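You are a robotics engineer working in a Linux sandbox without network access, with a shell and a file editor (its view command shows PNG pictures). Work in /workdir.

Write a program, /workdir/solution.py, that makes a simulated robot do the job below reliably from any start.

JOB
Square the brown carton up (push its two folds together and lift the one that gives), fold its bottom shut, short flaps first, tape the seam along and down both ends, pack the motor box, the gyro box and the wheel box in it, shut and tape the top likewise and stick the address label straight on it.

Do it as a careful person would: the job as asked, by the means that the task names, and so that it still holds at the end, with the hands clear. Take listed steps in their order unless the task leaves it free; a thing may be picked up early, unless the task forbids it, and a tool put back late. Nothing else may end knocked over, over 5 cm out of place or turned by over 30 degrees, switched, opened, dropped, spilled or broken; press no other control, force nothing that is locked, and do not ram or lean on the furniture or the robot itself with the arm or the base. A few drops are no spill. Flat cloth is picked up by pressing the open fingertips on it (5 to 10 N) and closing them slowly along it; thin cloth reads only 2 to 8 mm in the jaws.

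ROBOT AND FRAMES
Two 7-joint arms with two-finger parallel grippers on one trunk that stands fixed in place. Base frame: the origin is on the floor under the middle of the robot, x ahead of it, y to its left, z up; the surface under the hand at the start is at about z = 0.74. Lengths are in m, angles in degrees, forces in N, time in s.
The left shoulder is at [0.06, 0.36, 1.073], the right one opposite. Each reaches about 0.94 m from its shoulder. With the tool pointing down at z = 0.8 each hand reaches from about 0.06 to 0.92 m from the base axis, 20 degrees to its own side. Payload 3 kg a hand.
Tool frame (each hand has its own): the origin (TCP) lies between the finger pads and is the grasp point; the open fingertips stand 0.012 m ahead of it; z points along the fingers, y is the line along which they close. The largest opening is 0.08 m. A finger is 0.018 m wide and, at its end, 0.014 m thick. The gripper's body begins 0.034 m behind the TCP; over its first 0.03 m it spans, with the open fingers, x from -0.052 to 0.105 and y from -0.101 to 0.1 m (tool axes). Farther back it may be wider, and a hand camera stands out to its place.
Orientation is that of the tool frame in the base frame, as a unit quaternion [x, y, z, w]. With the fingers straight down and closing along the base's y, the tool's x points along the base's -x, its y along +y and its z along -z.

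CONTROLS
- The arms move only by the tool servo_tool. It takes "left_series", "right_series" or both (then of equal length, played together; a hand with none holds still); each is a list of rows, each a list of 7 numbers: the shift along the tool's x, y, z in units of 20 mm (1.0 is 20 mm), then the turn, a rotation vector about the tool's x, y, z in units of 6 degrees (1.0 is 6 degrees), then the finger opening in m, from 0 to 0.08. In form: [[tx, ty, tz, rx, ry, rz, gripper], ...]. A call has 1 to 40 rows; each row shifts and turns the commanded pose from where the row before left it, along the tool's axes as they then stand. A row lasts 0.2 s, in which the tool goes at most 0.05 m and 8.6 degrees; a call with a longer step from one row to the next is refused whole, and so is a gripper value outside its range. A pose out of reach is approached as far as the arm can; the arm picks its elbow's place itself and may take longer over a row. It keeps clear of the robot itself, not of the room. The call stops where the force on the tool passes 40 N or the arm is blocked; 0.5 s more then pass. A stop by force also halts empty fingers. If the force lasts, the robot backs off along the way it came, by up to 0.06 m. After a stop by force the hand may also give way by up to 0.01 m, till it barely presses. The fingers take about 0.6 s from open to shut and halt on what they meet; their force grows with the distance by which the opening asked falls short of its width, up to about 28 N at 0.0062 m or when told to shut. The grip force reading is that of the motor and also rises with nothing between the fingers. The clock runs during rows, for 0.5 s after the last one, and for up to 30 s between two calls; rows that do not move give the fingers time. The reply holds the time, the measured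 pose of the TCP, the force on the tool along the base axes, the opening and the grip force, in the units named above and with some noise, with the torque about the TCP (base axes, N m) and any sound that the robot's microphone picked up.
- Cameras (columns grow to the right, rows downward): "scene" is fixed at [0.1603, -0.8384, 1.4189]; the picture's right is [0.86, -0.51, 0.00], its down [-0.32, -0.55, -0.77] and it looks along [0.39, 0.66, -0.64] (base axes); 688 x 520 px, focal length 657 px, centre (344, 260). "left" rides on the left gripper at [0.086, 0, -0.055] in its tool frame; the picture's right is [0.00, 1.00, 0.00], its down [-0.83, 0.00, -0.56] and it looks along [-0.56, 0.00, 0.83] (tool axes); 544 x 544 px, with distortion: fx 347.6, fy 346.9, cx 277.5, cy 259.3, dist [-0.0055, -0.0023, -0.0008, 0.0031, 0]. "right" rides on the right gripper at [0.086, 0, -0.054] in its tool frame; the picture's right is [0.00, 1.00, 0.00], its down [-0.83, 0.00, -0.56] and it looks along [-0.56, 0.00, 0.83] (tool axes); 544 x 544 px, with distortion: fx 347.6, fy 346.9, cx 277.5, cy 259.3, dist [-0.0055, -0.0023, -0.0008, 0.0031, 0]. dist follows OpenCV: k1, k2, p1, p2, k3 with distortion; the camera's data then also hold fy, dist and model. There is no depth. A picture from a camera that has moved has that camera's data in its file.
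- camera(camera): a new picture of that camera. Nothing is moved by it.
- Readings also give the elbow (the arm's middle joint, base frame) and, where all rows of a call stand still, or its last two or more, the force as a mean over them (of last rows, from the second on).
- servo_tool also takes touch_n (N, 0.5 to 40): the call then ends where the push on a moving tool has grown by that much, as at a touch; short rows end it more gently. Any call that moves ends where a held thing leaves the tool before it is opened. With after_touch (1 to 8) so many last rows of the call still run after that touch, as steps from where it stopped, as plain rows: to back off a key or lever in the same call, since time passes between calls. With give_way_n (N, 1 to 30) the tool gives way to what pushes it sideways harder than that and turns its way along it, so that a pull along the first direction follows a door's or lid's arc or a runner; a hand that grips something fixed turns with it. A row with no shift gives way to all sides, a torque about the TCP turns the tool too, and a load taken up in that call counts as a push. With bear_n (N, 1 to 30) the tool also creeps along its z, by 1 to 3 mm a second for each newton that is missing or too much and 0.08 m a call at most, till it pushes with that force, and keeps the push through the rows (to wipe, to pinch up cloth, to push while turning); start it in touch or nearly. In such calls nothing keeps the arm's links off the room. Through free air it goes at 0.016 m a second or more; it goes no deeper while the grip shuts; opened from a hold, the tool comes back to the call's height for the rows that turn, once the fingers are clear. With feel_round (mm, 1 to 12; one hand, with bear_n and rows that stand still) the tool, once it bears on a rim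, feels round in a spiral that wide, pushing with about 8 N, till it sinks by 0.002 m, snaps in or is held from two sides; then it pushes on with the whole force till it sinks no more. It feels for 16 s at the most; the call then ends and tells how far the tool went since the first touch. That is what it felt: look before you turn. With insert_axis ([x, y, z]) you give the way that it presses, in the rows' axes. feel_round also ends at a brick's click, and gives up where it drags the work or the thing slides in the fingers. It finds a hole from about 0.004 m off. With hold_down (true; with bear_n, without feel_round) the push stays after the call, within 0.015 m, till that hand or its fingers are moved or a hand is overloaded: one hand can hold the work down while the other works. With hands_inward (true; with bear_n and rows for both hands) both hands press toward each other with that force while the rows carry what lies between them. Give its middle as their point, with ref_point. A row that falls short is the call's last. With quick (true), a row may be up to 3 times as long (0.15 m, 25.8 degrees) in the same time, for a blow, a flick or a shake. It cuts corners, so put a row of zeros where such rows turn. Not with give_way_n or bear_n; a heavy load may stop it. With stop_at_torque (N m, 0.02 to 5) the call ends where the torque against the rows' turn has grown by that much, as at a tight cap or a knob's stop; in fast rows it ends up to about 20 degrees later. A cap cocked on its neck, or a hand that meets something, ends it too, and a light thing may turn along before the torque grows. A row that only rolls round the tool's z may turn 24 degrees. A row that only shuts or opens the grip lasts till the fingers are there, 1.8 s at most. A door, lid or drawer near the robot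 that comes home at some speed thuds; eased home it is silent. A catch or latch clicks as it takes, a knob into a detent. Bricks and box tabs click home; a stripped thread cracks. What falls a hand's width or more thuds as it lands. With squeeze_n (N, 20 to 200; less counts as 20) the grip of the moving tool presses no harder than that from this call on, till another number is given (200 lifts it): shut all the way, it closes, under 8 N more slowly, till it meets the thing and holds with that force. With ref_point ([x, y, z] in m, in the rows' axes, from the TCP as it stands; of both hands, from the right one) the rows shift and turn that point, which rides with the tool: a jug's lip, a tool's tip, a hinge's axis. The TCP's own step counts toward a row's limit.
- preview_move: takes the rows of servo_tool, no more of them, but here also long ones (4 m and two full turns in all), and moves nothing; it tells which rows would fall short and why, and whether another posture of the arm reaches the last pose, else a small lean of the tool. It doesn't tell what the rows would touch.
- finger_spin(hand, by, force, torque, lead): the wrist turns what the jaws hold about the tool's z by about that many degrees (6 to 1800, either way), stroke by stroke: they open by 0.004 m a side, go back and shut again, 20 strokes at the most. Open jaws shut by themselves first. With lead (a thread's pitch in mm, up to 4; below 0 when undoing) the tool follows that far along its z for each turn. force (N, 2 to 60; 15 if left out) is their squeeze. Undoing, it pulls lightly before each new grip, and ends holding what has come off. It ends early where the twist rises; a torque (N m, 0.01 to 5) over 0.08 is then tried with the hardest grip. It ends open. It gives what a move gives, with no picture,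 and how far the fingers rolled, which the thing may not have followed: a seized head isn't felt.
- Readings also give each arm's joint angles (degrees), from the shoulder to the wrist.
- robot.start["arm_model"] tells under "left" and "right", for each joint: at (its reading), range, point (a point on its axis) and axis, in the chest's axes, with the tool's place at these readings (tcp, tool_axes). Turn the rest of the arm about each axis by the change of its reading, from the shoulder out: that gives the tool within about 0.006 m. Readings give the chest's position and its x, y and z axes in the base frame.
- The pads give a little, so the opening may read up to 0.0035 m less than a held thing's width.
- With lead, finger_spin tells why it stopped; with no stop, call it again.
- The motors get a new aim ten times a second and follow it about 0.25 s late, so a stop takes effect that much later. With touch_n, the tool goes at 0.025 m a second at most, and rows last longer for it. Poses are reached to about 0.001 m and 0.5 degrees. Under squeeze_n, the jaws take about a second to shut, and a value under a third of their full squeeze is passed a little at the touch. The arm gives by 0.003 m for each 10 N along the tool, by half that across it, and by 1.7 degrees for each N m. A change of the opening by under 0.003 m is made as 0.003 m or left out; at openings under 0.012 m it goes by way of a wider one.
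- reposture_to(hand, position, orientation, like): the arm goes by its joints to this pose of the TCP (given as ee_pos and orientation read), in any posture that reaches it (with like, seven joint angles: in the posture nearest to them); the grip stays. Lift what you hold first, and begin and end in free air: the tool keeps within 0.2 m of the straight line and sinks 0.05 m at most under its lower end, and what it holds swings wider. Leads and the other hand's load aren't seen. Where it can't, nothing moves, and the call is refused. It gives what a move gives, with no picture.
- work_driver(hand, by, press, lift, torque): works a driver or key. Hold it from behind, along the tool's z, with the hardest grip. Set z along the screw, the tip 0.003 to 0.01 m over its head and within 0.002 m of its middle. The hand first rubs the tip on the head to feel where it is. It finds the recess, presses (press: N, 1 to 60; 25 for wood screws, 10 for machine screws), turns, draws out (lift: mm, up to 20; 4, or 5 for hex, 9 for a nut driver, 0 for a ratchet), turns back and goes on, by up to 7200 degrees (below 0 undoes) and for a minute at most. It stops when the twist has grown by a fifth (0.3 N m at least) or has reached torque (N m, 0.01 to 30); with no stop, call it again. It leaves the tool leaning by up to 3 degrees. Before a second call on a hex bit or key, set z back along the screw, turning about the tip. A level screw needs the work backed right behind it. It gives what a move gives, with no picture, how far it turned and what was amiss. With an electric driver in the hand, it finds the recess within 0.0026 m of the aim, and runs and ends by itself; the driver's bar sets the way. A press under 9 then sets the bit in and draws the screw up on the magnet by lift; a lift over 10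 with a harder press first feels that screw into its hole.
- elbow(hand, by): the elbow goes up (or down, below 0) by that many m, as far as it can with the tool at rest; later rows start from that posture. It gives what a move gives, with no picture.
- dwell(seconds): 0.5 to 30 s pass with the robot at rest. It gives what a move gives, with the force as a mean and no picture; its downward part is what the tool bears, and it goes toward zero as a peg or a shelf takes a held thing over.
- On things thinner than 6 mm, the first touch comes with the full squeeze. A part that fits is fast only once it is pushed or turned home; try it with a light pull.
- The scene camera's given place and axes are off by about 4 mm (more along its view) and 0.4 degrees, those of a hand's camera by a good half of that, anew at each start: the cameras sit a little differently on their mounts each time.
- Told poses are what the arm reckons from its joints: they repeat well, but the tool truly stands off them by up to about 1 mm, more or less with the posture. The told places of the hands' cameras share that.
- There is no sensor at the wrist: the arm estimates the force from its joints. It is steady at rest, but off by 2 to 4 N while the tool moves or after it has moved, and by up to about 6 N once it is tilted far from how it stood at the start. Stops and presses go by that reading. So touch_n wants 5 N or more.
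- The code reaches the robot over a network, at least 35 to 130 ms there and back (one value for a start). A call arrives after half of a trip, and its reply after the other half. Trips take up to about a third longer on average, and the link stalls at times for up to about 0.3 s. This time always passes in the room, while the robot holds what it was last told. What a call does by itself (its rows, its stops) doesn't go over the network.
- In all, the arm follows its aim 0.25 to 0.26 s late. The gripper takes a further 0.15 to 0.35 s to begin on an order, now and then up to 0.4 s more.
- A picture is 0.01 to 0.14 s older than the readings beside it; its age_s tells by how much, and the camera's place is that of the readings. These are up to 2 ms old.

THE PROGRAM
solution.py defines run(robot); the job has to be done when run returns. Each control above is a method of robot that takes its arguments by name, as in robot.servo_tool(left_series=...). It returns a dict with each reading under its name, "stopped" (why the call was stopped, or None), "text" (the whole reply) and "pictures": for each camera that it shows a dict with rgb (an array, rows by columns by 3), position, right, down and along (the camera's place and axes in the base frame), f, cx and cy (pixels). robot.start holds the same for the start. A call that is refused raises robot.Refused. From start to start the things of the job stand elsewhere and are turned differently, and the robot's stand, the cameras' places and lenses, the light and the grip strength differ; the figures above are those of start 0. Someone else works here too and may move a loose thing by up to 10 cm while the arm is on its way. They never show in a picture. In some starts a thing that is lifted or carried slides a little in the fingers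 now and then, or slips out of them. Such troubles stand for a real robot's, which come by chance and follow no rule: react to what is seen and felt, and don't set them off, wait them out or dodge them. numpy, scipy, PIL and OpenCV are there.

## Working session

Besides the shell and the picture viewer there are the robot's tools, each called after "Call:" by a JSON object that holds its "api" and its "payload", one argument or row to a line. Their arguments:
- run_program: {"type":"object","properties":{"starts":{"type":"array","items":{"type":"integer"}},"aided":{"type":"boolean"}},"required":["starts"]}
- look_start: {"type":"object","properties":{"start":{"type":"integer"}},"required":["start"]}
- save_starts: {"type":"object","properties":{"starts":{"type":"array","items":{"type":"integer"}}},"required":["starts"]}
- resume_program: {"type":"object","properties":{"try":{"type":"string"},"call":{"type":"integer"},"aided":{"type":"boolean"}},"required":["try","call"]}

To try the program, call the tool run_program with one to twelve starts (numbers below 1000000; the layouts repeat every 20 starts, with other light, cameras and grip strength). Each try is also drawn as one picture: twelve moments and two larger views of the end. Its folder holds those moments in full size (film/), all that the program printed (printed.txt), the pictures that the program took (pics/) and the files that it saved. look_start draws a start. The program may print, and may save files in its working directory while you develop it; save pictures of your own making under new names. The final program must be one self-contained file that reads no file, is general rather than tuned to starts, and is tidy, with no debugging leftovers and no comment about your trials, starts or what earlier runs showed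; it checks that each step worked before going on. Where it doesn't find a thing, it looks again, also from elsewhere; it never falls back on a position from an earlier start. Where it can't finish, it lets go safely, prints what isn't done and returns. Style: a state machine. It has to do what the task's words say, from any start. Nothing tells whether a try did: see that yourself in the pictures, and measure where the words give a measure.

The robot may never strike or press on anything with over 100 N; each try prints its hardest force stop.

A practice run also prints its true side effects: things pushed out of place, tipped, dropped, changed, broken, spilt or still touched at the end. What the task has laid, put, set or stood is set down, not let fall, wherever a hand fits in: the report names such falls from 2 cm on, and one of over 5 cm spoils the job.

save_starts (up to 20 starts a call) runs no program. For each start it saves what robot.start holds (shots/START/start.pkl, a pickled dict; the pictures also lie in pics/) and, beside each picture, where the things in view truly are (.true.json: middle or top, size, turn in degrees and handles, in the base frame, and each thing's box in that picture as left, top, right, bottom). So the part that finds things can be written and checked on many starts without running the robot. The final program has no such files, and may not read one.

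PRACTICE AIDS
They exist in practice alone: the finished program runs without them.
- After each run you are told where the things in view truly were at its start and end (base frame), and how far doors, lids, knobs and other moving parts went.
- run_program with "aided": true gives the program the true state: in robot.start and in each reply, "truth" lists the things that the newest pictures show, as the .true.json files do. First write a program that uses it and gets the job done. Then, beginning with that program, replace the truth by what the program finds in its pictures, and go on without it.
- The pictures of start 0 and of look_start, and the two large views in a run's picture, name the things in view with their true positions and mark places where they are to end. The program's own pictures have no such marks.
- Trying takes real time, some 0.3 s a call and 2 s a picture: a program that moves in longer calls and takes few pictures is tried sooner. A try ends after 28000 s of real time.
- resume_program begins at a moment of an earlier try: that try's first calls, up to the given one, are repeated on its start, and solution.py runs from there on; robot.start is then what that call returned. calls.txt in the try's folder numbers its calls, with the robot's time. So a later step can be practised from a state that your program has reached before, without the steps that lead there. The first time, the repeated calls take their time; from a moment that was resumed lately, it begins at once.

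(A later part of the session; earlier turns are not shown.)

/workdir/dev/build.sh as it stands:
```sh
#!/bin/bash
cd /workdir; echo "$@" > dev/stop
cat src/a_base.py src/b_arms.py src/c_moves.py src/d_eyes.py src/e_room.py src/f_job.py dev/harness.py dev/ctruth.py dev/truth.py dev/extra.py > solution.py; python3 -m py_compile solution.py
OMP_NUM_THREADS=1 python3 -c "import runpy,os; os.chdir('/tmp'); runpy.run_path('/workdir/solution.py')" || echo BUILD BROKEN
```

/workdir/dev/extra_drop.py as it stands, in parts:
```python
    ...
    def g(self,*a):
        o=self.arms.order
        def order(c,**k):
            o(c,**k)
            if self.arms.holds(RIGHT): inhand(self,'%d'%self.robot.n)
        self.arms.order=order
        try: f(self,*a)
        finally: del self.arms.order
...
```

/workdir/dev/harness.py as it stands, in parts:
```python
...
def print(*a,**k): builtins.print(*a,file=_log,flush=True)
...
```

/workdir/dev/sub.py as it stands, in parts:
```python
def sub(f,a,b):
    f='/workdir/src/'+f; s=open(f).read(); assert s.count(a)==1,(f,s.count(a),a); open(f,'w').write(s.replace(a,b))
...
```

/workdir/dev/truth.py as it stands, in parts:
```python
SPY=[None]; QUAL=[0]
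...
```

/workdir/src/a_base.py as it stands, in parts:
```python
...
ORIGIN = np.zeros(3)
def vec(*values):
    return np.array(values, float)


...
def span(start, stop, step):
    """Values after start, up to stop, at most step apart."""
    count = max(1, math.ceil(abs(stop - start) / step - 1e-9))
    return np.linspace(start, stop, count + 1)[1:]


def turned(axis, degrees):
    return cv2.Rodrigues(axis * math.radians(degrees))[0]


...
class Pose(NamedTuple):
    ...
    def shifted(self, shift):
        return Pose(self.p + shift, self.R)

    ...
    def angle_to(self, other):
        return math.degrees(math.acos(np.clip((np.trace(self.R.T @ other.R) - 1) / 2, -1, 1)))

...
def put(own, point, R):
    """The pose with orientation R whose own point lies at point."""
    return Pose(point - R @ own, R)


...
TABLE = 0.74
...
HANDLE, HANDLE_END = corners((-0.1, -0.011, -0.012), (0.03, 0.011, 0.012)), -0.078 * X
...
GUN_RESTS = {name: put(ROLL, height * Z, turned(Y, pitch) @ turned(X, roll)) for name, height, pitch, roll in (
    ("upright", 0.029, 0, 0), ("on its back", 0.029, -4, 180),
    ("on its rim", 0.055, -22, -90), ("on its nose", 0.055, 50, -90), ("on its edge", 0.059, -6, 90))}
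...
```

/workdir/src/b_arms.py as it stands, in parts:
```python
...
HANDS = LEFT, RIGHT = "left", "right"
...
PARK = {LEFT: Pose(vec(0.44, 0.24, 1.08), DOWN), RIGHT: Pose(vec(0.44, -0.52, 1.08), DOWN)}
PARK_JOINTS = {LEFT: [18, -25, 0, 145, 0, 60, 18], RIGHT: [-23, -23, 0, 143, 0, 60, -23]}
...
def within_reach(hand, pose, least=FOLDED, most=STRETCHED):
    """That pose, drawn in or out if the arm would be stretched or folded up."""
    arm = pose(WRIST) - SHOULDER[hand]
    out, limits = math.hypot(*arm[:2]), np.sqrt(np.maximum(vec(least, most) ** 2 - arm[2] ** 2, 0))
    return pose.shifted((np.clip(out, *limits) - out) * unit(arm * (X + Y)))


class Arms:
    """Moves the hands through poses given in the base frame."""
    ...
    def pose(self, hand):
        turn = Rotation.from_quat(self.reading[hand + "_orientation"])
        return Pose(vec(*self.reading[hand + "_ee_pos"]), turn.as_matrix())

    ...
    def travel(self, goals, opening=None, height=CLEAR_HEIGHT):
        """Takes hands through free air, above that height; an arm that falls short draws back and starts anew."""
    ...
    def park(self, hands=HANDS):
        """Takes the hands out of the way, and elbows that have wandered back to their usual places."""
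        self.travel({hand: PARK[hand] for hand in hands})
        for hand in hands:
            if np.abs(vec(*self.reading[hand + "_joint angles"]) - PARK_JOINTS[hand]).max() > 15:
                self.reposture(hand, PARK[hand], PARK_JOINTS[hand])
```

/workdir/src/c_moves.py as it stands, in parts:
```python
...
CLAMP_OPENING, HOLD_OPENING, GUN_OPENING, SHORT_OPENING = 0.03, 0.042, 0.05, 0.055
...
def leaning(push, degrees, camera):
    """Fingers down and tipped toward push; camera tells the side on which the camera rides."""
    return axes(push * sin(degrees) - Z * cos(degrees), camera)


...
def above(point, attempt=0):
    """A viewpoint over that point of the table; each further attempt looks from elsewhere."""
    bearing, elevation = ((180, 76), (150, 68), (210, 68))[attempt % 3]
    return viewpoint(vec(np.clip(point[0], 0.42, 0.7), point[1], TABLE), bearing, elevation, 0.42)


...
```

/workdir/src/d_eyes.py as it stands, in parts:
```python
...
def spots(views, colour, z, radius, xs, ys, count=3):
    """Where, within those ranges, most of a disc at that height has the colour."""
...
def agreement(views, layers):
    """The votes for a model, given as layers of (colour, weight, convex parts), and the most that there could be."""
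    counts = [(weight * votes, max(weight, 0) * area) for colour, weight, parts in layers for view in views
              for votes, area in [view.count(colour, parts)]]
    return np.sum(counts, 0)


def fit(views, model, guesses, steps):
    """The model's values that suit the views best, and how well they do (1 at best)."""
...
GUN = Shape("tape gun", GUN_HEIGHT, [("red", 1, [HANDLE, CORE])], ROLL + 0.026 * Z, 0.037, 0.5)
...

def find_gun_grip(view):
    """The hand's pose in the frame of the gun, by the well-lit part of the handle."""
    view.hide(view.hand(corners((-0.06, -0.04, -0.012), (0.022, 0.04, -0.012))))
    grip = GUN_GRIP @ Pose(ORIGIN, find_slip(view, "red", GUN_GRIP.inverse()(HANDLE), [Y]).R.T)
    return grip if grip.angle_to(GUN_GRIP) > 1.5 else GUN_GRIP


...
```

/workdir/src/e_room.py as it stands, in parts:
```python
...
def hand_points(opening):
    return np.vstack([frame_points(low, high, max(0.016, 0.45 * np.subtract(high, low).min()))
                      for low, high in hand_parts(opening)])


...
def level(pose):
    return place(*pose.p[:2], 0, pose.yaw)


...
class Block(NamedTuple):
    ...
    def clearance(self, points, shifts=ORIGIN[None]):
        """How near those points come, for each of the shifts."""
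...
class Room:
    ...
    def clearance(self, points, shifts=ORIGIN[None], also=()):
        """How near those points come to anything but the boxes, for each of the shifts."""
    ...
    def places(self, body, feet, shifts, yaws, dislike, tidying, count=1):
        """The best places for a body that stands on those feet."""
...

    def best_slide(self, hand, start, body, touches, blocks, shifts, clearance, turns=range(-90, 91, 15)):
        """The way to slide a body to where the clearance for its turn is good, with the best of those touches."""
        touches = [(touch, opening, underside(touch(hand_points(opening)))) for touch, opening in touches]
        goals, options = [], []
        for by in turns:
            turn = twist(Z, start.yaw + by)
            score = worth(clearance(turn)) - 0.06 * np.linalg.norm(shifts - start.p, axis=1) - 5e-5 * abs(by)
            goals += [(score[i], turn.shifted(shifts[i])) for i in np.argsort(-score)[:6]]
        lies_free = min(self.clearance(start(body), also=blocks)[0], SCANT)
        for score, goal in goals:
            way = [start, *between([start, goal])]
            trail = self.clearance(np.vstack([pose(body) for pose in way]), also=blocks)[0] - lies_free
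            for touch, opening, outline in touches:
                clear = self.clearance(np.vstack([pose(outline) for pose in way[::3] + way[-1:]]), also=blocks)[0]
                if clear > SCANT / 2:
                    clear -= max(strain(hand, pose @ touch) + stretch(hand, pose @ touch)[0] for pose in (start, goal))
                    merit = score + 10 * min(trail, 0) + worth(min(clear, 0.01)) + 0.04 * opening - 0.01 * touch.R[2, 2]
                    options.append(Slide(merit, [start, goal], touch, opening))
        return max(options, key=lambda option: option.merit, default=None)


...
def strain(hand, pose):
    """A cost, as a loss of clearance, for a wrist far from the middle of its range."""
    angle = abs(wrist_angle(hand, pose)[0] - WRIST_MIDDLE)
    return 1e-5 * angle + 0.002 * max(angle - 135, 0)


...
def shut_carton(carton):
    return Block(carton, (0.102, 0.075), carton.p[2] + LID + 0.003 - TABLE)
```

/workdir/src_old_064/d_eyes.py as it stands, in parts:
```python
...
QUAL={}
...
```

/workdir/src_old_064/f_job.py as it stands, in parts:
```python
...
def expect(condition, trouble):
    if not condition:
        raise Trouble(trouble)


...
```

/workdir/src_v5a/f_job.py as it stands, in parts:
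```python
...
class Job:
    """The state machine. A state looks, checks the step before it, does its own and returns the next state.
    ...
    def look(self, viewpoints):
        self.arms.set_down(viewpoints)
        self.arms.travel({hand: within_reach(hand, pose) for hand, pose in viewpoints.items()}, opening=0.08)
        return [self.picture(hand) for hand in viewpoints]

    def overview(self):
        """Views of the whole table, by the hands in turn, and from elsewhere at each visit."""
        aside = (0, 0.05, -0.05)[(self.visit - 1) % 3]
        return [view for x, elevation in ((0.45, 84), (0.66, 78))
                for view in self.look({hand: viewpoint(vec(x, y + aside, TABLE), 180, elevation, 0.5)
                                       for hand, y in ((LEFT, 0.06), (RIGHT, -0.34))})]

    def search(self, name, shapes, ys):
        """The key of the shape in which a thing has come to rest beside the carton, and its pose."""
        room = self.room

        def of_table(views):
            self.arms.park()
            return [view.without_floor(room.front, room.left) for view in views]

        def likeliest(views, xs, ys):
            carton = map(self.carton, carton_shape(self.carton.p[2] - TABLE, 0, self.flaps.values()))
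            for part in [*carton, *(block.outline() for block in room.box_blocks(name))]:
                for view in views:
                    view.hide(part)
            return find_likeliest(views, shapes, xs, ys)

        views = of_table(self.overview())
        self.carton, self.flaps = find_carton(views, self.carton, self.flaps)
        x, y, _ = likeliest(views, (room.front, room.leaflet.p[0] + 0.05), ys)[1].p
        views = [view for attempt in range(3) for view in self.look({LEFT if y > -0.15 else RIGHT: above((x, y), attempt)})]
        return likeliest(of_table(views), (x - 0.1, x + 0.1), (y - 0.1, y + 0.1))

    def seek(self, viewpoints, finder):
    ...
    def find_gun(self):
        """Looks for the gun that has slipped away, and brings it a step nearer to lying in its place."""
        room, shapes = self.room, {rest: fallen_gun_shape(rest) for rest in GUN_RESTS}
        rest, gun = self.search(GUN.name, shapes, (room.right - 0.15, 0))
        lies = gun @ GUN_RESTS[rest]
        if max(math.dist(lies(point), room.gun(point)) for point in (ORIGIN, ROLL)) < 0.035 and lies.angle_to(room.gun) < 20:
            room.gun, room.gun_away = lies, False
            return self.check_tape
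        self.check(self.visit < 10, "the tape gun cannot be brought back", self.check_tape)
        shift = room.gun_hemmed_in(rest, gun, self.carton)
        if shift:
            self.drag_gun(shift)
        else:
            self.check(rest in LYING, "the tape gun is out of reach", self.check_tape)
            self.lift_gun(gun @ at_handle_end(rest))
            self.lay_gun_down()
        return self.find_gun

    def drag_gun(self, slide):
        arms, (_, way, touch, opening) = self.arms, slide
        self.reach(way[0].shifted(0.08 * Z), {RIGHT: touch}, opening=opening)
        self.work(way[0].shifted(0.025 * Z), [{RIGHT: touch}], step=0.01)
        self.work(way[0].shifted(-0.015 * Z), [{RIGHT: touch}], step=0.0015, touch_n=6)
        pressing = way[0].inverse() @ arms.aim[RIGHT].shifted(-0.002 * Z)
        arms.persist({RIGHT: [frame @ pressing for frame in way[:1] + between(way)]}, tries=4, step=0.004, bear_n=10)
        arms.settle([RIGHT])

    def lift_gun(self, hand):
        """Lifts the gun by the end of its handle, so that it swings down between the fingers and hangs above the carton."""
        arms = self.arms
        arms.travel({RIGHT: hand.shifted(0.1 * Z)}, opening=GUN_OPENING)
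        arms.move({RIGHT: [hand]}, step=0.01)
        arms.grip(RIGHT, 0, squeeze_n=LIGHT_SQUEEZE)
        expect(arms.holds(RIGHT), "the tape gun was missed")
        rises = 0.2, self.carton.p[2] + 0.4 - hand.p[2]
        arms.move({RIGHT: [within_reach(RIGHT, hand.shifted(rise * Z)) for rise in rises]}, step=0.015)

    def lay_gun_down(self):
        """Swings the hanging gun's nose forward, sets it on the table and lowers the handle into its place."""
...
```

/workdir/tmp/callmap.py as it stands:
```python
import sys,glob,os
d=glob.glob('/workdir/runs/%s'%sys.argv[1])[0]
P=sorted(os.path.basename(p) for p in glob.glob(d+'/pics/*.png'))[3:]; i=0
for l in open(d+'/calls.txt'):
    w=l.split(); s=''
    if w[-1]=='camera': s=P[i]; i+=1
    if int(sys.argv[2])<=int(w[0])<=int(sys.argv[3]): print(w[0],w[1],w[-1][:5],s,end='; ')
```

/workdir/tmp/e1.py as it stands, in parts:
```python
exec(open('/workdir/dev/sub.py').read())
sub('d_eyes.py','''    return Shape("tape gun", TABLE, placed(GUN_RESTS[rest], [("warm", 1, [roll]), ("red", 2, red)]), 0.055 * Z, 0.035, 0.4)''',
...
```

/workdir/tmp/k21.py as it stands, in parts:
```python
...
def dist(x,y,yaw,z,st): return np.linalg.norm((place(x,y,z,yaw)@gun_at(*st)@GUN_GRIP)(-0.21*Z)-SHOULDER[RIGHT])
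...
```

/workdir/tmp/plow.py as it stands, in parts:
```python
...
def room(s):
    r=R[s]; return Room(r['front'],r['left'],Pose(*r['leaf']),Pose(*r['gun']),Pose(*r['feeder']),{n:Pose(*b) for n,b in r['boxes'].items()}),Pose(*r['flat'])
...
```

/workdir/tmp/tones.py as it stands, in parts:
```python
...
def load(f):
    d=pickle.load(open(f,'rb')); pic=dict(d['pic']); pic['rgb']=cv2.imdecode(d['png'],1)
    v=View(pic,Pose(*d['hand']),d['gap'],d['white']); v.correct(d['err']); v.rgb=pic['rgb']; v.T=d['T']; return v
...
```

Call:
{"api": "resume_program", "payload": {
  "try": "165_start364",
  "call": 433,
  "aided": true
}}

```text
start 364: the program ran to its end; ended at 939 s after 3 calls; force stops 1, the hardest at 40 N; side effects: none; picture: runs/169_start364/film.png
truly, at the start (base frame, m): brown carton middle [0.567, -0.225, 0.742], turned 3.0 degrees; motor box middle [0.533, 0.113, 0.758], turned 100.0 degrees; brown carton inside top [0.569, -0.263, 0.811], turned 3.0 degrees; gyro box middle [0.774, 0.15, 0.753], turned 80.0 degrees; wheel box middle [0.549, -0.043, 0.755], turned -82.0 degrees; address label middle [0.743, 0.023, 0.815], turned -113.0 degrees; brown carton left bottom flap middle [0.543, -0.301, 0.748], turned to 0.0 degrees (shut 90.0, open 0.0); brown carton front bottom flap middle [0.571, -0.304, 0.742], turned to 0.0 degrees (shut 90.0, open 0.0); brown carton left wall middle [0.539, -0.226, 0.748], turned to 2.0 degrees (shut 90.0, open 0.0); brown carton left top flap middle [0.535, -0.151, 0.748], turned to 0.0 degrees (shut 90.0, open 0.0); brown carton front top flap middle [0.563, -0.146, 0.742], turned to 0.0 degrees (shut 90.0, open 0.0); red tape gun middle [0.668, -0.449, 0.769], turned 16.0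 degrees; brown carton back bottom flap middle [0.706, -0.297, 0.75], turned to 0.0 degrees (shut 90.0, open 0.0); brown carton back wall middle [0.702, -0.218, 0.75], turned to 178.0 degrees (shut 90.0, open 0.0); new propeller middle [0.599, -0.61, 0.765], turned 0.0 degrees
truly, at the end (base frame, m): brown carton middle [0.564, -0.097, 0.786], turned 12.0 degrees; address label middle [0.743, 0.023, 0.815], turned -113.0 degrees; brown carton front top flap middle [0.571, -0.13, 0.831], turned to 90.0 degrees (shut 90.0, open 0.0); brown carton left top flap middle [0.518, -0.176, 0.827], turned to 89.7 degrees (shut 90.0, open 0.0); brown carton left wall middle [0.485, -0.184, 0.786], turned to 88.5 degrees (shut 90.0, open 0.0); brown carton back top flap middle [0.588, -0.198, 0.831], turned to 90.0 degrees (shut 90.0, open 0.0); brown carton front bottom flap middle [0.571, -0.13, 0.742], turned to 90.0 degrees (shut 90.0, open 0.0); brown carton right top flap middle [0.641, -0.153, 0.827], turned to 89.7 degrees (shut 90.0, open 0.0); brown carton back wall middle [0.595, -0.232, 0.786], turned to 91.5 degrees (shut 90.0, open 0.0); brown carton right wall middle [0.675, -0.145, 0.786], turned to 88.5 degrees (shut 90.0, open 0.0); label feeder middle [0.778, 0.008, 0.777], turned -113.0 degrees; red tape gun middle [0.758, -0.352, 0.767], turned -125.0 degrees; new propeller middle [0.599, -0.61, 0.765], turned 0.0 degrees
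truly, parts that move: brown carton left bottom flap turns from 90 (shut) to 0 (open) degrees: 0 at the start, 0 to 154.5 on the way, 89.7 at the end; brown carton front bottom flap turns from 90 (shut) to 0 (open) degrees: 0 at the start, 0 to 90.4 on the way, 90 at the end; brown carton left wall turns from 90 (shut) to 0 (open) degrees: 2 at the start, 2 to 133.9 on the way, 88.5 at the end; brown carton left top flap turns from 90 (shut) to 0 (open) degrees: 0 at the start, 0 to 99 on the way, 89.7 at the end; brown carton front top flap turns from 90 (shut) to 0 (open) degrees: 0 at the start, -84 to 90.4 on the way, 90 at the end; brown carton back bottom flap turns from 90 (shut) to 0 (open) degrees: 0 at the start, -1.6 to 90.4 on the way, 90 at the end; brown carton back wall turns from 90 (shut) to 0 (open) degrees: 178 at the start, 46.1 to 178 on the way, 91.5 at the end; brown carton back top flap turns from 90 (shut) to 0 (open) degrees: 0 at the start, -84.7 to 90.4 on the way, 90 at the end
time_s: 939.0
left_ee_pos: [0.5274, -0.1184, 0.8492]
left_orientation: [0.602, 0.753, -0.163, 0.207]
left_ft_force: [-0.3, -0.6, -1.1]
left_ft_torque: [-0.11, -0.17, -0.16]
left_finger_gap: 0.0797
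left_finger_force: 0.0
left_joint angles: [-3.1, 48.1, 44.4, 113.8, -47.2, 10.3, -7.5]
left_elbow: [0.337, 0.3169, 1.2401]
right_ee_pos: [0.6073, -0.4046, 1.0995]
right_orientation: [0.294, 0.74, 0.445, -0.41]
right_ft_force: [-0.2, -2.3, 0.5]
right_ft_torque: [-0.13, -0.19, -0.87]
right_finger_gap: 0.027
right_finger_force: 0.0
right_joint angles: [-41.5, 29.9, 23.2, 89.5, 44.7, 113.0, 25.7]
right_elbow: [0.2491, -0.4839, 1.3091]
right joints allow a turn about the tool's z of: [90.0, -280.0]
chest position: [-0.0001, 0.0, 1.0731]
chest axes: [[1.0, 0.0, 0.0], [0.0, 1.0, 0.0], [0.0, 0.0, 1.0]]
heard: thud
stops so far: 1, the hardest at 40 N
stopped in row 14 (right hand): the force on the too
[('brown carton', [0.564, -0.097, 0.786], 12.0, 90, None), ('red tape gun', [0.758, -0.352, 0.768], -125.0, 178, [[0.826, -0.286, 0.764]]), ('red tape gun', [0.758, -0.352, 0.768], -125.0, 177, [[0.826, -0.286, 0.763]]), ('brown carton', [0.564, -0.097, 0.786], 12.0, 90, None), ('red tape gun', [0.758, -0.352, 0.767], -125.0, 176, [[0.826, -0.285, 0.761]])]
```

```bash
cd /workdir; python3 - <<'P'
exec(open('/workdir/dev/sub.py').read())
sub('b_arms.py','''        """Takes the hands out of the way, and elbows that have wandered back to their usual places."""
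        self.travel({hand: PARK[hand] for hand in hands})
        for hand in hands:
            if np.abs(vec(*self.reading[hand + "_joint angles"]) - PARK_JOINTS[hand]).max() > 15:
''','''        """Takes the hands out of the way; sets right an elbow that has wandered and an aim that a stop has shifted."""
        self.travel({hand: PARK[hand] for hand in hands})
        for hand in hands:
            wandered = np.abs(vec(*self.reading[hand + "_joint angles"]) - PARK_JOINTS[hand]).max() > 15
            if wandered or math.dist(self.pose(hand).p, PARK[hand].p) > 0.0025:
''')
P
cat > dev/extra.py <<'P'
_take=Job.tape
def tape(self):
    print('      r [grip force]',self.arms.reading['right_finger_force'],'left F',self.arms.reading['left_ft_force']); return _take(self)
Job.tape=tape
_park=Arms.park
def park(self,hands=HANDS):
    n=self.robot.n; _park(self,hands)
    e={h:(round(1e3*math.dist(self.pose(h).p,PARK[h].p),1),round(self.pose(h).angle_to(PARK[h]),1)) for h in hands}
    print('      park',n,self.robot.n-n,e)
Arms.park=park
P
bash dev/build.sh take_label
```

```text
(no output)
```

Call:
{"api": "resume_program", "payload": {
  "try": "166_start367",
  "call": 368,
  "aided": true
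}}

```text
start 367: the program ran to its end; ended at 950 s after 111 calls; force stops 0; side effects: none; picture: runs/170_start367/film.png
truly, at the start (base frame, m): motor box middle [0.399, 0.09, 0.758], turned -112.0 degrees; brown carton inside top [0.456, -0.182, 0.811], turned -34.0 degrees; gyro box middle [0.395, 0.19, 0.753], turned -49.0 degrees; wheel box middle [0.516, 0.189, 0.755], turned 9.0 degrees; address label middle [0.607, 0.17, 0.815], turned -90.0 degrees; label feeder middle [0.645, 0.17, 0.777], turned -90.0 degrees; brown carton back bottom flap middle [0.546, -0.29, 0.75], turned to 0.0 degrees (shut 90.0, open 0.0); red tape gun middle [0.508, -0.439, 0.769], turned 9.0 degrees; brown carton back wall middle [0.59, -0.224, 0.75], turned to 178.0 degrees (shut 90.0, open 0.0); brown carton front bottom flap middle [0.434, -0.216, 0.742], turned to 0.0 degrees (shut 90.0, open 0.0); brown carton left bottom flap middle [0.413, -0.197, 0.748], turned to 0.0 degrees (shut 90.0, open 0.0); yellow video lead middle [0.68, 0.525, 0.743]; brown carton left wall middle [0.454, -0.134, 0.748], turned to 2.0 degrees (shut 90.0, open 0.0); brown carton back top flap middle [0.633, -0.158, 0.75], turned to 0.0 degrees (shut 90.0, open 0.0); yellow video plug middle [0.797, 0.502, 0.746], turned -90.0 degrees; brown carton front top flap middle [0.521, -0.084, 0.742], turned to 0.0 degrees (shut 90.0, open 0.0)
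truly, at the end (base frame, m): brown carton middle [0.497, -0.085, 0.786], turned 20.0 degrees; address label middle [0.607, 0.17, 0.815], turned -90.0 degrees; brown carton right top flap middle [0.58, -0.13, 0.827], turned to 90.0 degrees (shut 90.0, open 0.0); brown carton left top flap middle [0.462, -0.17, 0.827], turned to 90.0 degrees (shut 90.0, open 0.0); brown carton back top flap middle [0.534, -0.182, 0.831], turned to 90.1 degrees (shut 90.0, open 0.0); brown carton front top flap middle [0.508, -0.118, 0.831], turned to 90.3 degrees (shut 90.0, open 0.0); brown carton right wall middle [0.613, -0.118, 0.786], turned to 88.6 degrees (shut 90.0, open 0.0); brown carton left wall middle [0.43, -0.182, 0.786], turned to 88.6 degrees (shut 90.0, open 0.0); brown carton back wall middle [0.546, -0.215, 0.786], turned to 91.4 degrees (shut 90.0, open 0.0); red tape gun middle [0.487, -0.446, 0.769], turned 10.0 degrees; label feeder middle [0.645, 0.17, 0.777], turned -90.0 degrees; new propeller middle [0.499, -0.56, 0.765], turned 0.0 degrees; carton leaflet middle [0.856, -0.268, 0.873], turned -88.0 degrees; thick washer middle [0.404, -0.652, 0.751], turned 90.0 degrees
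truly, parts that move: brown carton back bottom flap turns from 90 (shut) to 0 (open) degrees: 0 at the start, -1.5 to 90.5 on the way, 90 at the end; brown carton back wall turns from 90 (shut) to 0 (open) degrees: 178 at the start, 45.8 to 178 on the way, 91.4 at the end; brown carton front bottom flap turns from 90 (shut) to 0 (open) degrees: 0 at the start, 0 to 90.6 on the way, 90.1 at the end; brown carton left bottom flap turns from 90 (shut) to 0 (open) degrees: 0 at the start, 0 to 155.3 on the way, 89.7 at the end; brown carton left wall turns from 90 (shut) to 0 (open) degrees: 2 at the start, 2 to 134.2 on the way, 88.6 at the end; brown carton back top flap turns from 90 (shut) to 0 (open) degrees: 0 at the start, -85.8 to 90.4 on the way, 90.1 at the end; brown carton front top flap turns from 90 (shut) to 0 (open) degrees: 0 at the start, -85.2 to 90.4 on the way, 90.3 at the end; brown carton left top flap turns from 90 (shut) to 0 (open) degrees: 0 at the start, 0 to 101.2 on the way, 90 at the end
```

```bash
cd /workdir; cut -c1-160 runs/170_start367/log.txt
```

```text
resumed /workdir/runs/166_start367/ck_368_put_gun_back.pkl
   gun in hand [ 2. -0. 20.] [ 1. -1. 26.]
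   in hand red [-3.5  0.6 18.6] 21.0 q0.71 
      park 375 2 {'left': (0.5, 0.2)}
   380 tape gun at 0.444 -0.472 11 err  -1.0  -0.9   0.6 q0.91
== check_tape call 381 t=785
   386 carton at 0.521 -0.151 20 flaps 90 90 82 82 (88 88 52 52) err   0.4  -1.5   0.8 sh 88.5 q0.94
   391 taped False
   396 taped False
   401 taped False
check_tape: the tape does not hold the seam from end to end
  404 t=804  l[0.598 0.005 1.014] F[-2 -2 0] g80.1 j4=102| r[0.440 -0.310 1.015] F[-1 -1 1] g79.9 j4=158|  btf=52.3 ftf=52.2 ltf=87.8 lw=88.5 rtf=87.8 | C [0.49
      l [  25   19    4  102   24   60 -100] elbow [0.22 0.28 1.34]
      r [-26 -32  27 158  46  51 -95] elbow [-0.02 -0.28  1.38]
== hold_shut call 405 t=806
   410 carton at 0.521 -0.151 20 flaps 90 90 56 56 (88 88 52 52) err   0.5  -1.5   0.6 sh 88.5 q0.94
      park 410 2 {'left': (0.2, 0.1), 'right': (0.8, 0.3)}
   418 carton at 0.520 -0.153 19 flaps 90 90 90 90 (90 90 90 90) err  -1.3  -2.7  -0.0 sh 88.6 q0.91
== take_gun call 419 t=835
   422 tape gun at 0.444 -0.472 11 err  -0.5  -1.0   0.7 q0.92
   425 tape gun at 0.446 -0.472 11 err   1.6  -0.9   0.6 q0.87
== tape call 429 t=853
      r [grip force] 37.9 left F [-6.1, 1.7, 21.4]
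   SOUND 436 ['snap, rip']
   SOUND 452 ['snap, rip']
   roller skew 0 slid 2.0 gap 23.3
   SOUND 453 ['snap']
== put_gun_back call 455 t=908
      park 462 2 {'left': (0.5, 0.3)}
   467 tape gun at 0.438 -0.474 11 err  -1.3  -1.4   0.7 q0.91
== check_tape call 468 t=938
   473 carton at 0.522 -0.151 20 flaps 90 90 90 90 (90 90 90 90) err   0.3  -1.4   0.3 sh 88.6 q0.95
   478 taped True
== take_label call 479 t=950
end 479 950.0 not done: ['stick the label on']
```

```bash
cd /workdir; python3 - <<'P'
import cv2,numpy as np
names=['496_right','505_right','523_right','532_right','553_right','563_right','579_right','588_right','605_right','615_right','638_right','648_right','661_right','669_right','672_right']
ims=[]
for n in names:
    im=cv2.resize(cv2.imread(f'runs/165_start364/pics/{n}.png'),(300,300),interpolation=cv2.INTER_AREA)
    cv2.putText(im,n,(4,18),0,0.55,(0,255,255),2); ims.append(im)
cv2.imwrite('tmp/m.png',np.vstack([np.hstack(ims[i:i+5]) for i in range(0,15,5)]))
P
python3 tmp/callmap.py 165_start364 458 625 | sed 's/[0-9]* [0-9.]* dwell ; //g; s/ camer//g; s/_right.png/R/g; s/_left.png/L/g'
```

```text
459 986.0 512R; 460 988.0 servo ; 461 989.2 repos ; 462 994.7 servo ; 463 996.5 servo ; 464 1001.0 servo ; 465 1009.0 servo ; 466 1013.4 servo ; 468 1014.6 521L; 470 1016.0 523R; 471 1018.0 servo ; 473 1019.2 526L; 475 1020.4 528R; 476 1023.5 servo ; 477 1028.8 servo ; 479 1030.1 532R; 480 1032.9 servo ; 482 1034.1 535R; 483 1036.9 servo ; 485 1038.1 539R; 486 1040.1 servo ; 487 1044.6 servo ; 488 1047.2 servo ; 489 1049.8 servo ; 490 1056.4 servo ; 491 1059.4 servo ; 492 1064.4 servo ; 493 1068.1 servo ; 494 1076.2 servo ; 495 1079.2 servo ; 497 1080.4 551L; 499 1081.6 553R; 500 1083.6 servo ; 502 1084.8 556L; 504 1086.0 558R; 505 1088.5 servo ; 506 1094.5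 servo ; 508 1095.7 563R; 509 1098.5 servo ; 511 1099.7 566R; 512 1102.5 servo ; 514 1103.7 569R; 515 1105.7 servo ; 516 1113.0 servo ; 517 1114.8 servo ; 518 1119.6 servo ; 519 1126.0 servo ; 520 1129.1 servo ; 522 1130.3 577L; 524 1131.5 579R; 525 1133.4 servo ; 527 1134.6 582L; 529 1135.8 584R; 530 1138.0 servo ; 531 1143.3 servo ; 533 1144.5 588R; 534 1146.5 servo ; 536 1147.6 591R; 537 1150.5 servo ; 539 1151.7 594R; 540 1153.7 servo ; 541 1158.9 servo ; 542 1160.7 servo ; 543 1165.0 servo ; 544 1171.2 servo ; 545 1174.4 servo ; 547 1175.6 603L; 549 1176.8 605R; 550 1178.7 servo ; 552 1179.9 608L; 554 1181.1 610R; 555 1183.5 servo ; 556 1184.9 repos ; 557 1190.4 servo ; 559 1191.5 615R; 560 1193.6 servo ; 562 1194.8 618R; 563 1197.6 servo ; 565 1199.0 621R; 566 1201.0 servo ; 567 1209.2 servo ; 568 1211.8 servo ; 569 1214.0 servo ; 570 1220.5 servo ; 571 1229.2 servo ; 572 1231.7 servo ; 573 1236.8 servo ; 574 1240.9 servo ; 575 1248.9 servo ; 576 1250.1 servo ; 577 1253.4 servo ; 579 1254.6 636L; 581 1255.8 638R; 582 1257.8 servo ; 584 1259.0 641L; 586 1260.2 643R; 587 1262.8 servo ; 588 1264.0 repos ; 589 1268.9 servo ; 591 1270.1 648R; 592 1272.2 servo ; 594 1273.3 651R; 595 1276.2 servo ; 597 1277.3 654R; 598 1279.4 servo ; 599 1284.3 servo ; 601 1285.5 659L; 603 1286.7 661R; 604 1289.4 servo ; 606 1290.6 664L; 608 1291.8 666R; 609 1296.2 servo ; 611 1297.4 669R; 612 1302.1 servo ; 614 1303.3 672R; 615 1305.0 servo ; 617 1306.3 675L; 619 1307.6 677R; 620 1309.1 servo ; 622 1310.3 680L; 624 1311.5 682R; 625 1316.7 servo ; 
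```

View /workdir/tmp/m.png

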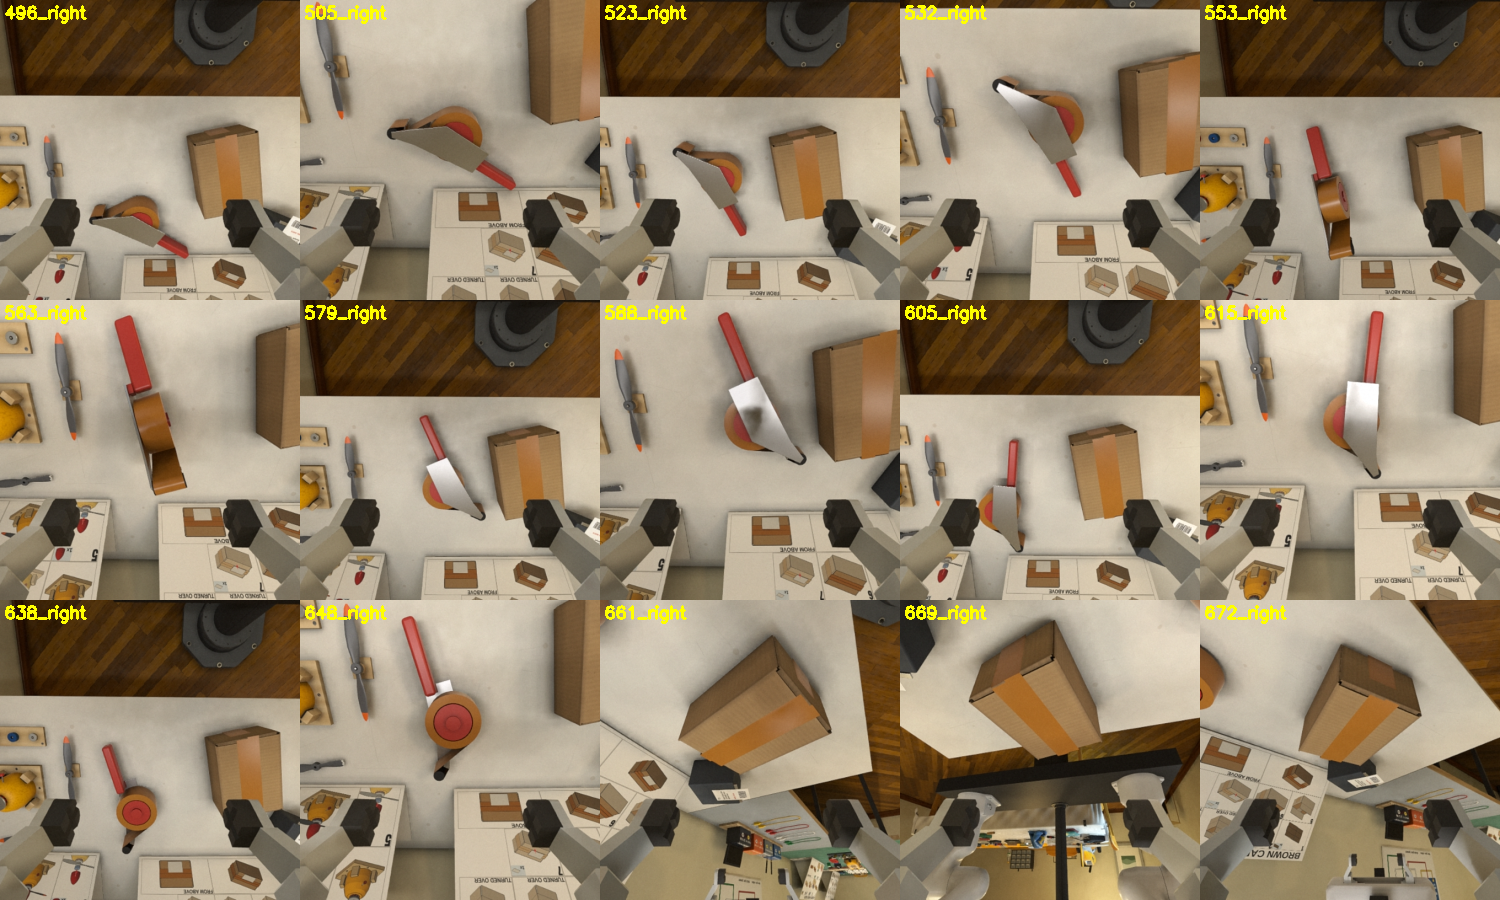

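```bash
cd /workdir; ls runs/164_start354/data | grep find_gun | tail -32 | tr '\n' ' '; sed -n '/== tape call 460/,$p' runs/164_start354/log.txt | cut -c1-220 | head -30; cat dev/extra_drop.py; cat dev/drops.sh; python3 - <<'P'
import pickle,glob,cv2,numpy as np
F=sorted(glob.glob('/workdir/runs/164_start354/data/*find_gun*.pkl')); F=[f for f in F if 474<int(f.split('/')[-1][:3])<490]
ims=[]
for f in F:
    d=pickle.load(open(f,'rb')); im=cv2.imdecode(d['png'],1)[...,::-1].copy(); cv2.putText(im,f.split('/')[-1],(4,18),0,0.55,(0,255,255),2); ims.append(cv2.resize(im,(400,400)))
cv2.imwrite('/workdir/tmp/m.png',np.hstack(ims))
P
```

```text
367_find_gun_left.pkl 369_find_gun_right.pkl 373_find_gun_right.pkl 376_find_gun_right.pkl 379_find_gun_right.pkl 393_find_gun_left.pkl 395_find_gun_right.pkl 398_find_gun_left.pkl 400_find_gun_right.pkl 405_find_gun_right.pkl 408_find_gun_right.pkl 411_find_gun_right.pkl 477_find_gun_left.pkl 479_find_gun_right.pkl 482_find_gun_left.pkl 484_find_gun_right.pkl 493_find_gun_left.pkl 495_find_gun_right.pkl 498_find_gun_left.pkl 500_find_gun_right.pkl 508_find_gun_left.pkl 510_find_gun_right.pkl 513_find_gun_left.pkl 515_find_gun_right.pkl 523_find_gun_left.pkl 525_find_gun_right.pkl 528_find_gun_left.pkl 530_find_gun_right.pkl 538_find_gun_left.pkl 540_find_gun_right.pkl 543_find_gun_left.pkl 545_find_gun_right.pkl == tape call 460 t=863
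      r [grip force] 36.8
   STOP 461 stopped in row 12 (right hand): the held thing left the tool; the commanded pose is now the measured one
   SOUND 461 ['thud']
tape: a thing has slipped out of the fingers
  465 t=869  l[0.450 -0.138 0.916] F[1 3 7] g60.0 j4=122| r[0.490 -0.390 1.112] F[-0 0 -2] g0.0 j4=117|  bbf=87.9 btf=2.5 fbf=88.3 lbf=92.8 lw=87.6 rbf=92.2 | C [0.484, -0.048, 0.853] yaw -160.0 tilt 90
      l [ 31  22  19 122 -65  17  77] elbow [0.21 0.24 1.34]
      r [-97  16  78 117  33 102   6] elbow [ 0.13 -0.47  1.37]
== put_gun_back call 466 t=870
   470 fit_shape: the tape gun was not found q-0.80
put_gun_back: the tape gun was not found
  473 t=878  l[0.439 0.240 1.077] F[0 1 0] g60.0 j4=145| r[0.492 -0.361 1.076] F[-0 2 1] g79.8 j4=128|  bbf=53.3 fbf=53.4 lbf=92.8 lw=87.6 rbf=92.2 | C [0.485, -0.047, 0.853] yaw -160.0 tilt 90
      l [  9 -27   8 145   4  62  14] elbow [-0.01  0.36  1.39]
      r [-80 -43  67 128  34  86 -31] elbow [ 0.1  -0.16  1.33]
== find_gun call 474 t=880
   486 carton at 0.506 -0.112 20 flaps 90 90 90 90 (93 92 53 53) err   0.4   0.7   0.2 sh 87.6 q0.83
   486 fit_shape: the tape gun was not found q-0.01
   486 fit_shape: the tape gun was not found q-0.25
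   486 fit_shape: the tape gun was not found q-0.01
   486 fit_shape: the tape gun was not found q0.00
   486 fit_shape: the tape gun was not found q-0.01
find_gun: the tape gun was not found
  489 t=896  l[0.440 0.240 1.077] F[1 0 -1] g80.0 j4=144| r[0.440 -0.519 1.080] F[1 0 3] g79.8 j4=142|  bbf=53.3 fbf=53.4 lbf=92.8 lw=87.6 rbf=92.2 | C [0.485, -0.047, 0.853] yaw -160.0 tilt 90
      l [  8 -27   9 144   5  62  14] elbow [-0.01  0.36  1.39]
      r [-23 -24   0 142   0  62 -23] elbow [ 0.01 -0.34  1.4 ]
== find_gun call 490 t=900
   501 carton at 0.507 -0.113 21 flaps 90 90 90 90 (93 92 53 53) err   0.5  -0.5   0.6 sh 87.6 q0.84
   501 fit_shape: the tape gun was not found q-0.40
   501 fit_shape: the tape gun was not found q-0.22
   501 fit_shape: the tape gun was not found q0.03
TRIALS=[0]; SEED=int(open('/workdir/dev/seed').read()); RNG=np.random.default_rng(SEED); HOME=[None]; NTR=4
_ct=Job.check_tape
def check_tape(self):
    if TRIALS[0]>=NTR: return None
    if HOME[0] is not None: self.room.gun_true=None
    self.hold_shut(); self.take_gun(); return self.put_gun_back
Job.check_tape=check_tape
_pgb=Job.put_gun_back
def put_gun_back(self):
    A=self.arms
    if A.holds(RIGHT):
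        TRIALS[0]+=1; self.visits.clear(); self.troubles.clear()
        pass
        a=gun_raised(self.room.gun,GUN_GRIP)[-1]; b=(self.carton@gun_at(RNG.uniform(-0.08,0.1),LID+0.07,0)@GUN_GRIP).shifted(-RNG.uniform(0.1,0.18)*self.carton.R[:,1])
        u=RNG.uniform(0.15,1); P=a.blend(b,u); P=Pose(P.p+vec(*RNG.uniform(-0.02,0.02,2),0.02),P.R@turned(Z,RNG.uniform(-35,35))@turned(Y,RNG.uniform(-10,20)))
        try: A.travel({RIGHT:P},height=1.1)
        except OutOfReach: pass
        A.opening[RIGHT]=0.08
        try: A.shift([RIGHT],vec(*RNG.uniform(-0.06,0.06,2),0.03),step=0.02)
        except Trouble: pass
        A.dwell(2); print('#### DROP',TRIALS[0],'u=%.2f'%u,'home',self.room.gun.p,round(self.room.gun.yaw))
    return _pgb(self)
Job.put_gun_back=put_gun_back
_dg=Job.drag_gun
def drag_gun(self,*a):
    o=self.arms.order
    def order(c,**k):
        o(c,**k); L=self.arms.reading; print('      drag',self.robot.n,[x for x in k if 'series' not in x],np.round(L['right_ee_pos'],4),np.round(L['right_ft_force']),(L['stopped'] or '')[:90])
    self.arms.order=order
    try: _dg(self,*a)
    finally: del self.arms.order
Job.drag_gun=drag_gun
def inhand(self,tag):
    self.robot.keep=False; T={t['name']:t for c in('right','scene') for t in self.robot.camera(camera=c).get('truth',[])}; self.robot.keep=True
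    g=T.get('red tape gun'); H=self.arms.pose(RIGHT)
    if g:
        a,b=H.inverse()(g['centre']),H.inverse()(g['handles'][0]); d=vec(*g['centre'])-vec(*g['handles'][0])
        print('     ',tag,'handle pt',np.round(1e3*b),'dist %.1f'%(1e3*np.linalg.norm(b)),'centre',np.round(1e3*a),'world dir',np.round(unit(d),2),'gap %.1f F %.1f z %.3f'%(1e3*self.arms.gap(RIGHT),self.arms.reading['right_finger_force'],H.p[2]))
    else: print('     ',tag,'unseen')
def watched(f):
    def g(self,*a):
        o=self.arms.order
        def order(c,**k):
            o(c,**k)
            if self.arms.holds(RIGHT): inhand(self,'%d'%self.robot.n)
        self.arms.order=order
        try: f(self,*a)
        finally: del self.arms.order
    return g
Job.lift_gun=watched(Job.lift_gun); Job.lay_gun_down=watched(Job.lay_gun_down)
#!/bin/bash
grep -v "^ *[lr] \[\|votes\|was not found q\|^ *[0-9]* t=\|carton at\|^== \|tape gun at\|SOUND\|in hand" /workdir/runs/$1*/log.txt | cut -c1-${2:-190}
```

View /workdir/tmp/m.png

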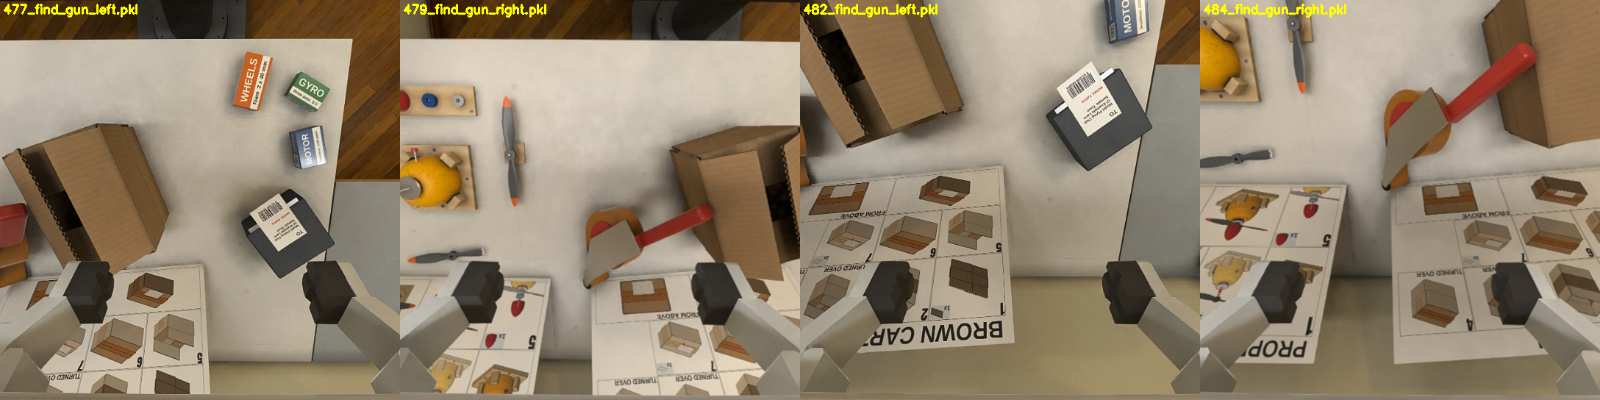

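```bash
cd /workdir; cp -r src src_v5b; python3 - <<'P'
exec(open('/workdir/dev/sub.py').read())
sub('d_eyes.py','''def find_gun_grip(view):''','''def find_leaning_gun(views, xs, ys):
    """The pose of the gun that leans on something, by its handle alone, whose free end is then the higher one."""
    def pose(x, y, z, yaw, slant):
        return put(HANDLE.mean(0), vec(x, y, z), turned(Z, yaw) @ turned(Y, abs(slant)))

    def model(*values):
        return [("red", 1, [pose(*values)(HANDLE)])]

    marks = [mark + z * Z for z in TABLE + span(0, 0.24, 0.03) for mark in spots(views, "red", z, 0.02, xs, ys, 5)]
    expect(marks, GUN.name, Unseen)
    fits = [fit(views, model, [(*mark, yaw, slant) for mark in marks for yaw in range(0, 360, 15)], (0.02,) * 3 + (10, 10))
            for slant in (15, 40, 65)]
    values, quality = max(fits, key=lambda fitted: agreement(views, model(*fitted[0]))[0])
    expect(quality > GUN.least, GUN.name, Unseen)
    return pose(*values)


def find_gun_grip(view):''')
sub('e_room.py','''    def best_slide(self,''','''    def grasp_of_leaning_gun(self, gun, carton):
        """The better way round to take it by the end of its handle."""
        def merit(hand):
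            return self.clearance(hand(hand_points(GUN_OPENING)), also=[shut_carton(carton)])[0] - strain(RIGHT, hand)

        return max((Pose(gun(HANDLE_END), level(gun).R @ leaning(camera, 12, camera)) for camera in (X, -X)), key=merit)

    def best_slide(self,''')
sub('f_job.py','''        rest, gun = self.search(GUN.name, shapes, (room.right - 0.15, 0))
        lies = gun @ GUN_RESTS[rest]
''','''        self.fallback = self.free_gun
        rest, gun = self.search(GUN.name, shapes, (room.right - 0.15, 0))
        lies, self.fallback = gun @ GUN_RESTS[rest], self.find_gun
''')
sub('f_job.py','''    def drag_gun(self, slide):''','''    def free_gun(self):
        """The gun doesn't lie or stand on the bare table; if it leans on something, lifts it away from that."""
        room, self.fallback = self.room, self.find_gun
        x, y, _ = find_leaning_gun(self.overview(), (room.front, room.leaflet.p[0] + 0.1), (room.right - 0.1, 0)).p
        self.arms.park()
        gun = find_leaning_gun(self.close_views(x, y), (x - 0.12, x + 0.12), (y - 0.12, y + 0.12))
        self.arms.park()
        self.lift_gun(room.grasp_of_leaning_gun(gun, self.carton), 0.15 * gun.R[:, 0] * (X + Y))
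        self.lay_gun_down()
        return self.find_gun

    def drag_gun(self, slide):''')
sub('f_job.py','''    def lift_gun(self, hand):''','''    def lift_gun(self, hand, aside=ORIGIN):''')
sub('f_job.py','''within_reach(RIGHT, hand.shifted(rise * Z)) for rise in rises''','''within_reach(RIGHT, hand.shifted(aside + rise * Z)) for rise in rises''')
sub('f_job.py','''        views = [view for attempt in range(3) for view in self.look({LEFT if y > -0.15 else RIGHT: above((x, y), attempt)})]
        return likeliest(of_table(views), (x - 0.1, x + 0.1), (y - 0.1, y + 0.1))
''','''        return likeliest(of_table(self.close_views(x, y)), (x - 0.1, x + 0.1), (y - 0.1, y + 0.1))
''')
sub('f_job.py','''    def search(self, name, shapes, ys):''','''    def close_views(self, x, y):
        """Views of that place from three sides."""
        return [view for attempt in range(3) for view in self.look({LEFT if y > -0.15 else RIGHT: above((x, y), attempt)})]

    def search(self, name, shapes, ys):''')
P
cat dev/extra_plain.py > dev/extra.py; cat >> dev/extra.py <<'P'
_flg=find_leaning_gun
def find_leaning_gun(views,*a):
    t=_time.process_time(); g=_flg(views,*a); T=SPY[0].T.get('red tape gun',{})
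    print('   LEANING handle pt',g(-0.042*X),'yaw %.0f slant %.0f'%(g.yaw,-math.degrees(math.asin(g.R[2,0]))),'q%.2f'%QUAL[0],'true',T.get('handles'),T.get('centre'),T.get('yaw'),T.get('tilt'),'%.1fs'%(_time.process_time()-t)); return g
P
sed -n '/^def inhand/,$p' dev/extra_drop.py >> dev/extra.py; cp dev/extra.py dev/extra_lean.py; bash dev/build.sh check_tape; sed -n '472,475p' runs/164_start354/calls.txt
```

```text
472 878.6 s camera
473 878.8 s camera
474 879.9 s dwell
475 883.1 s servo_tool
```

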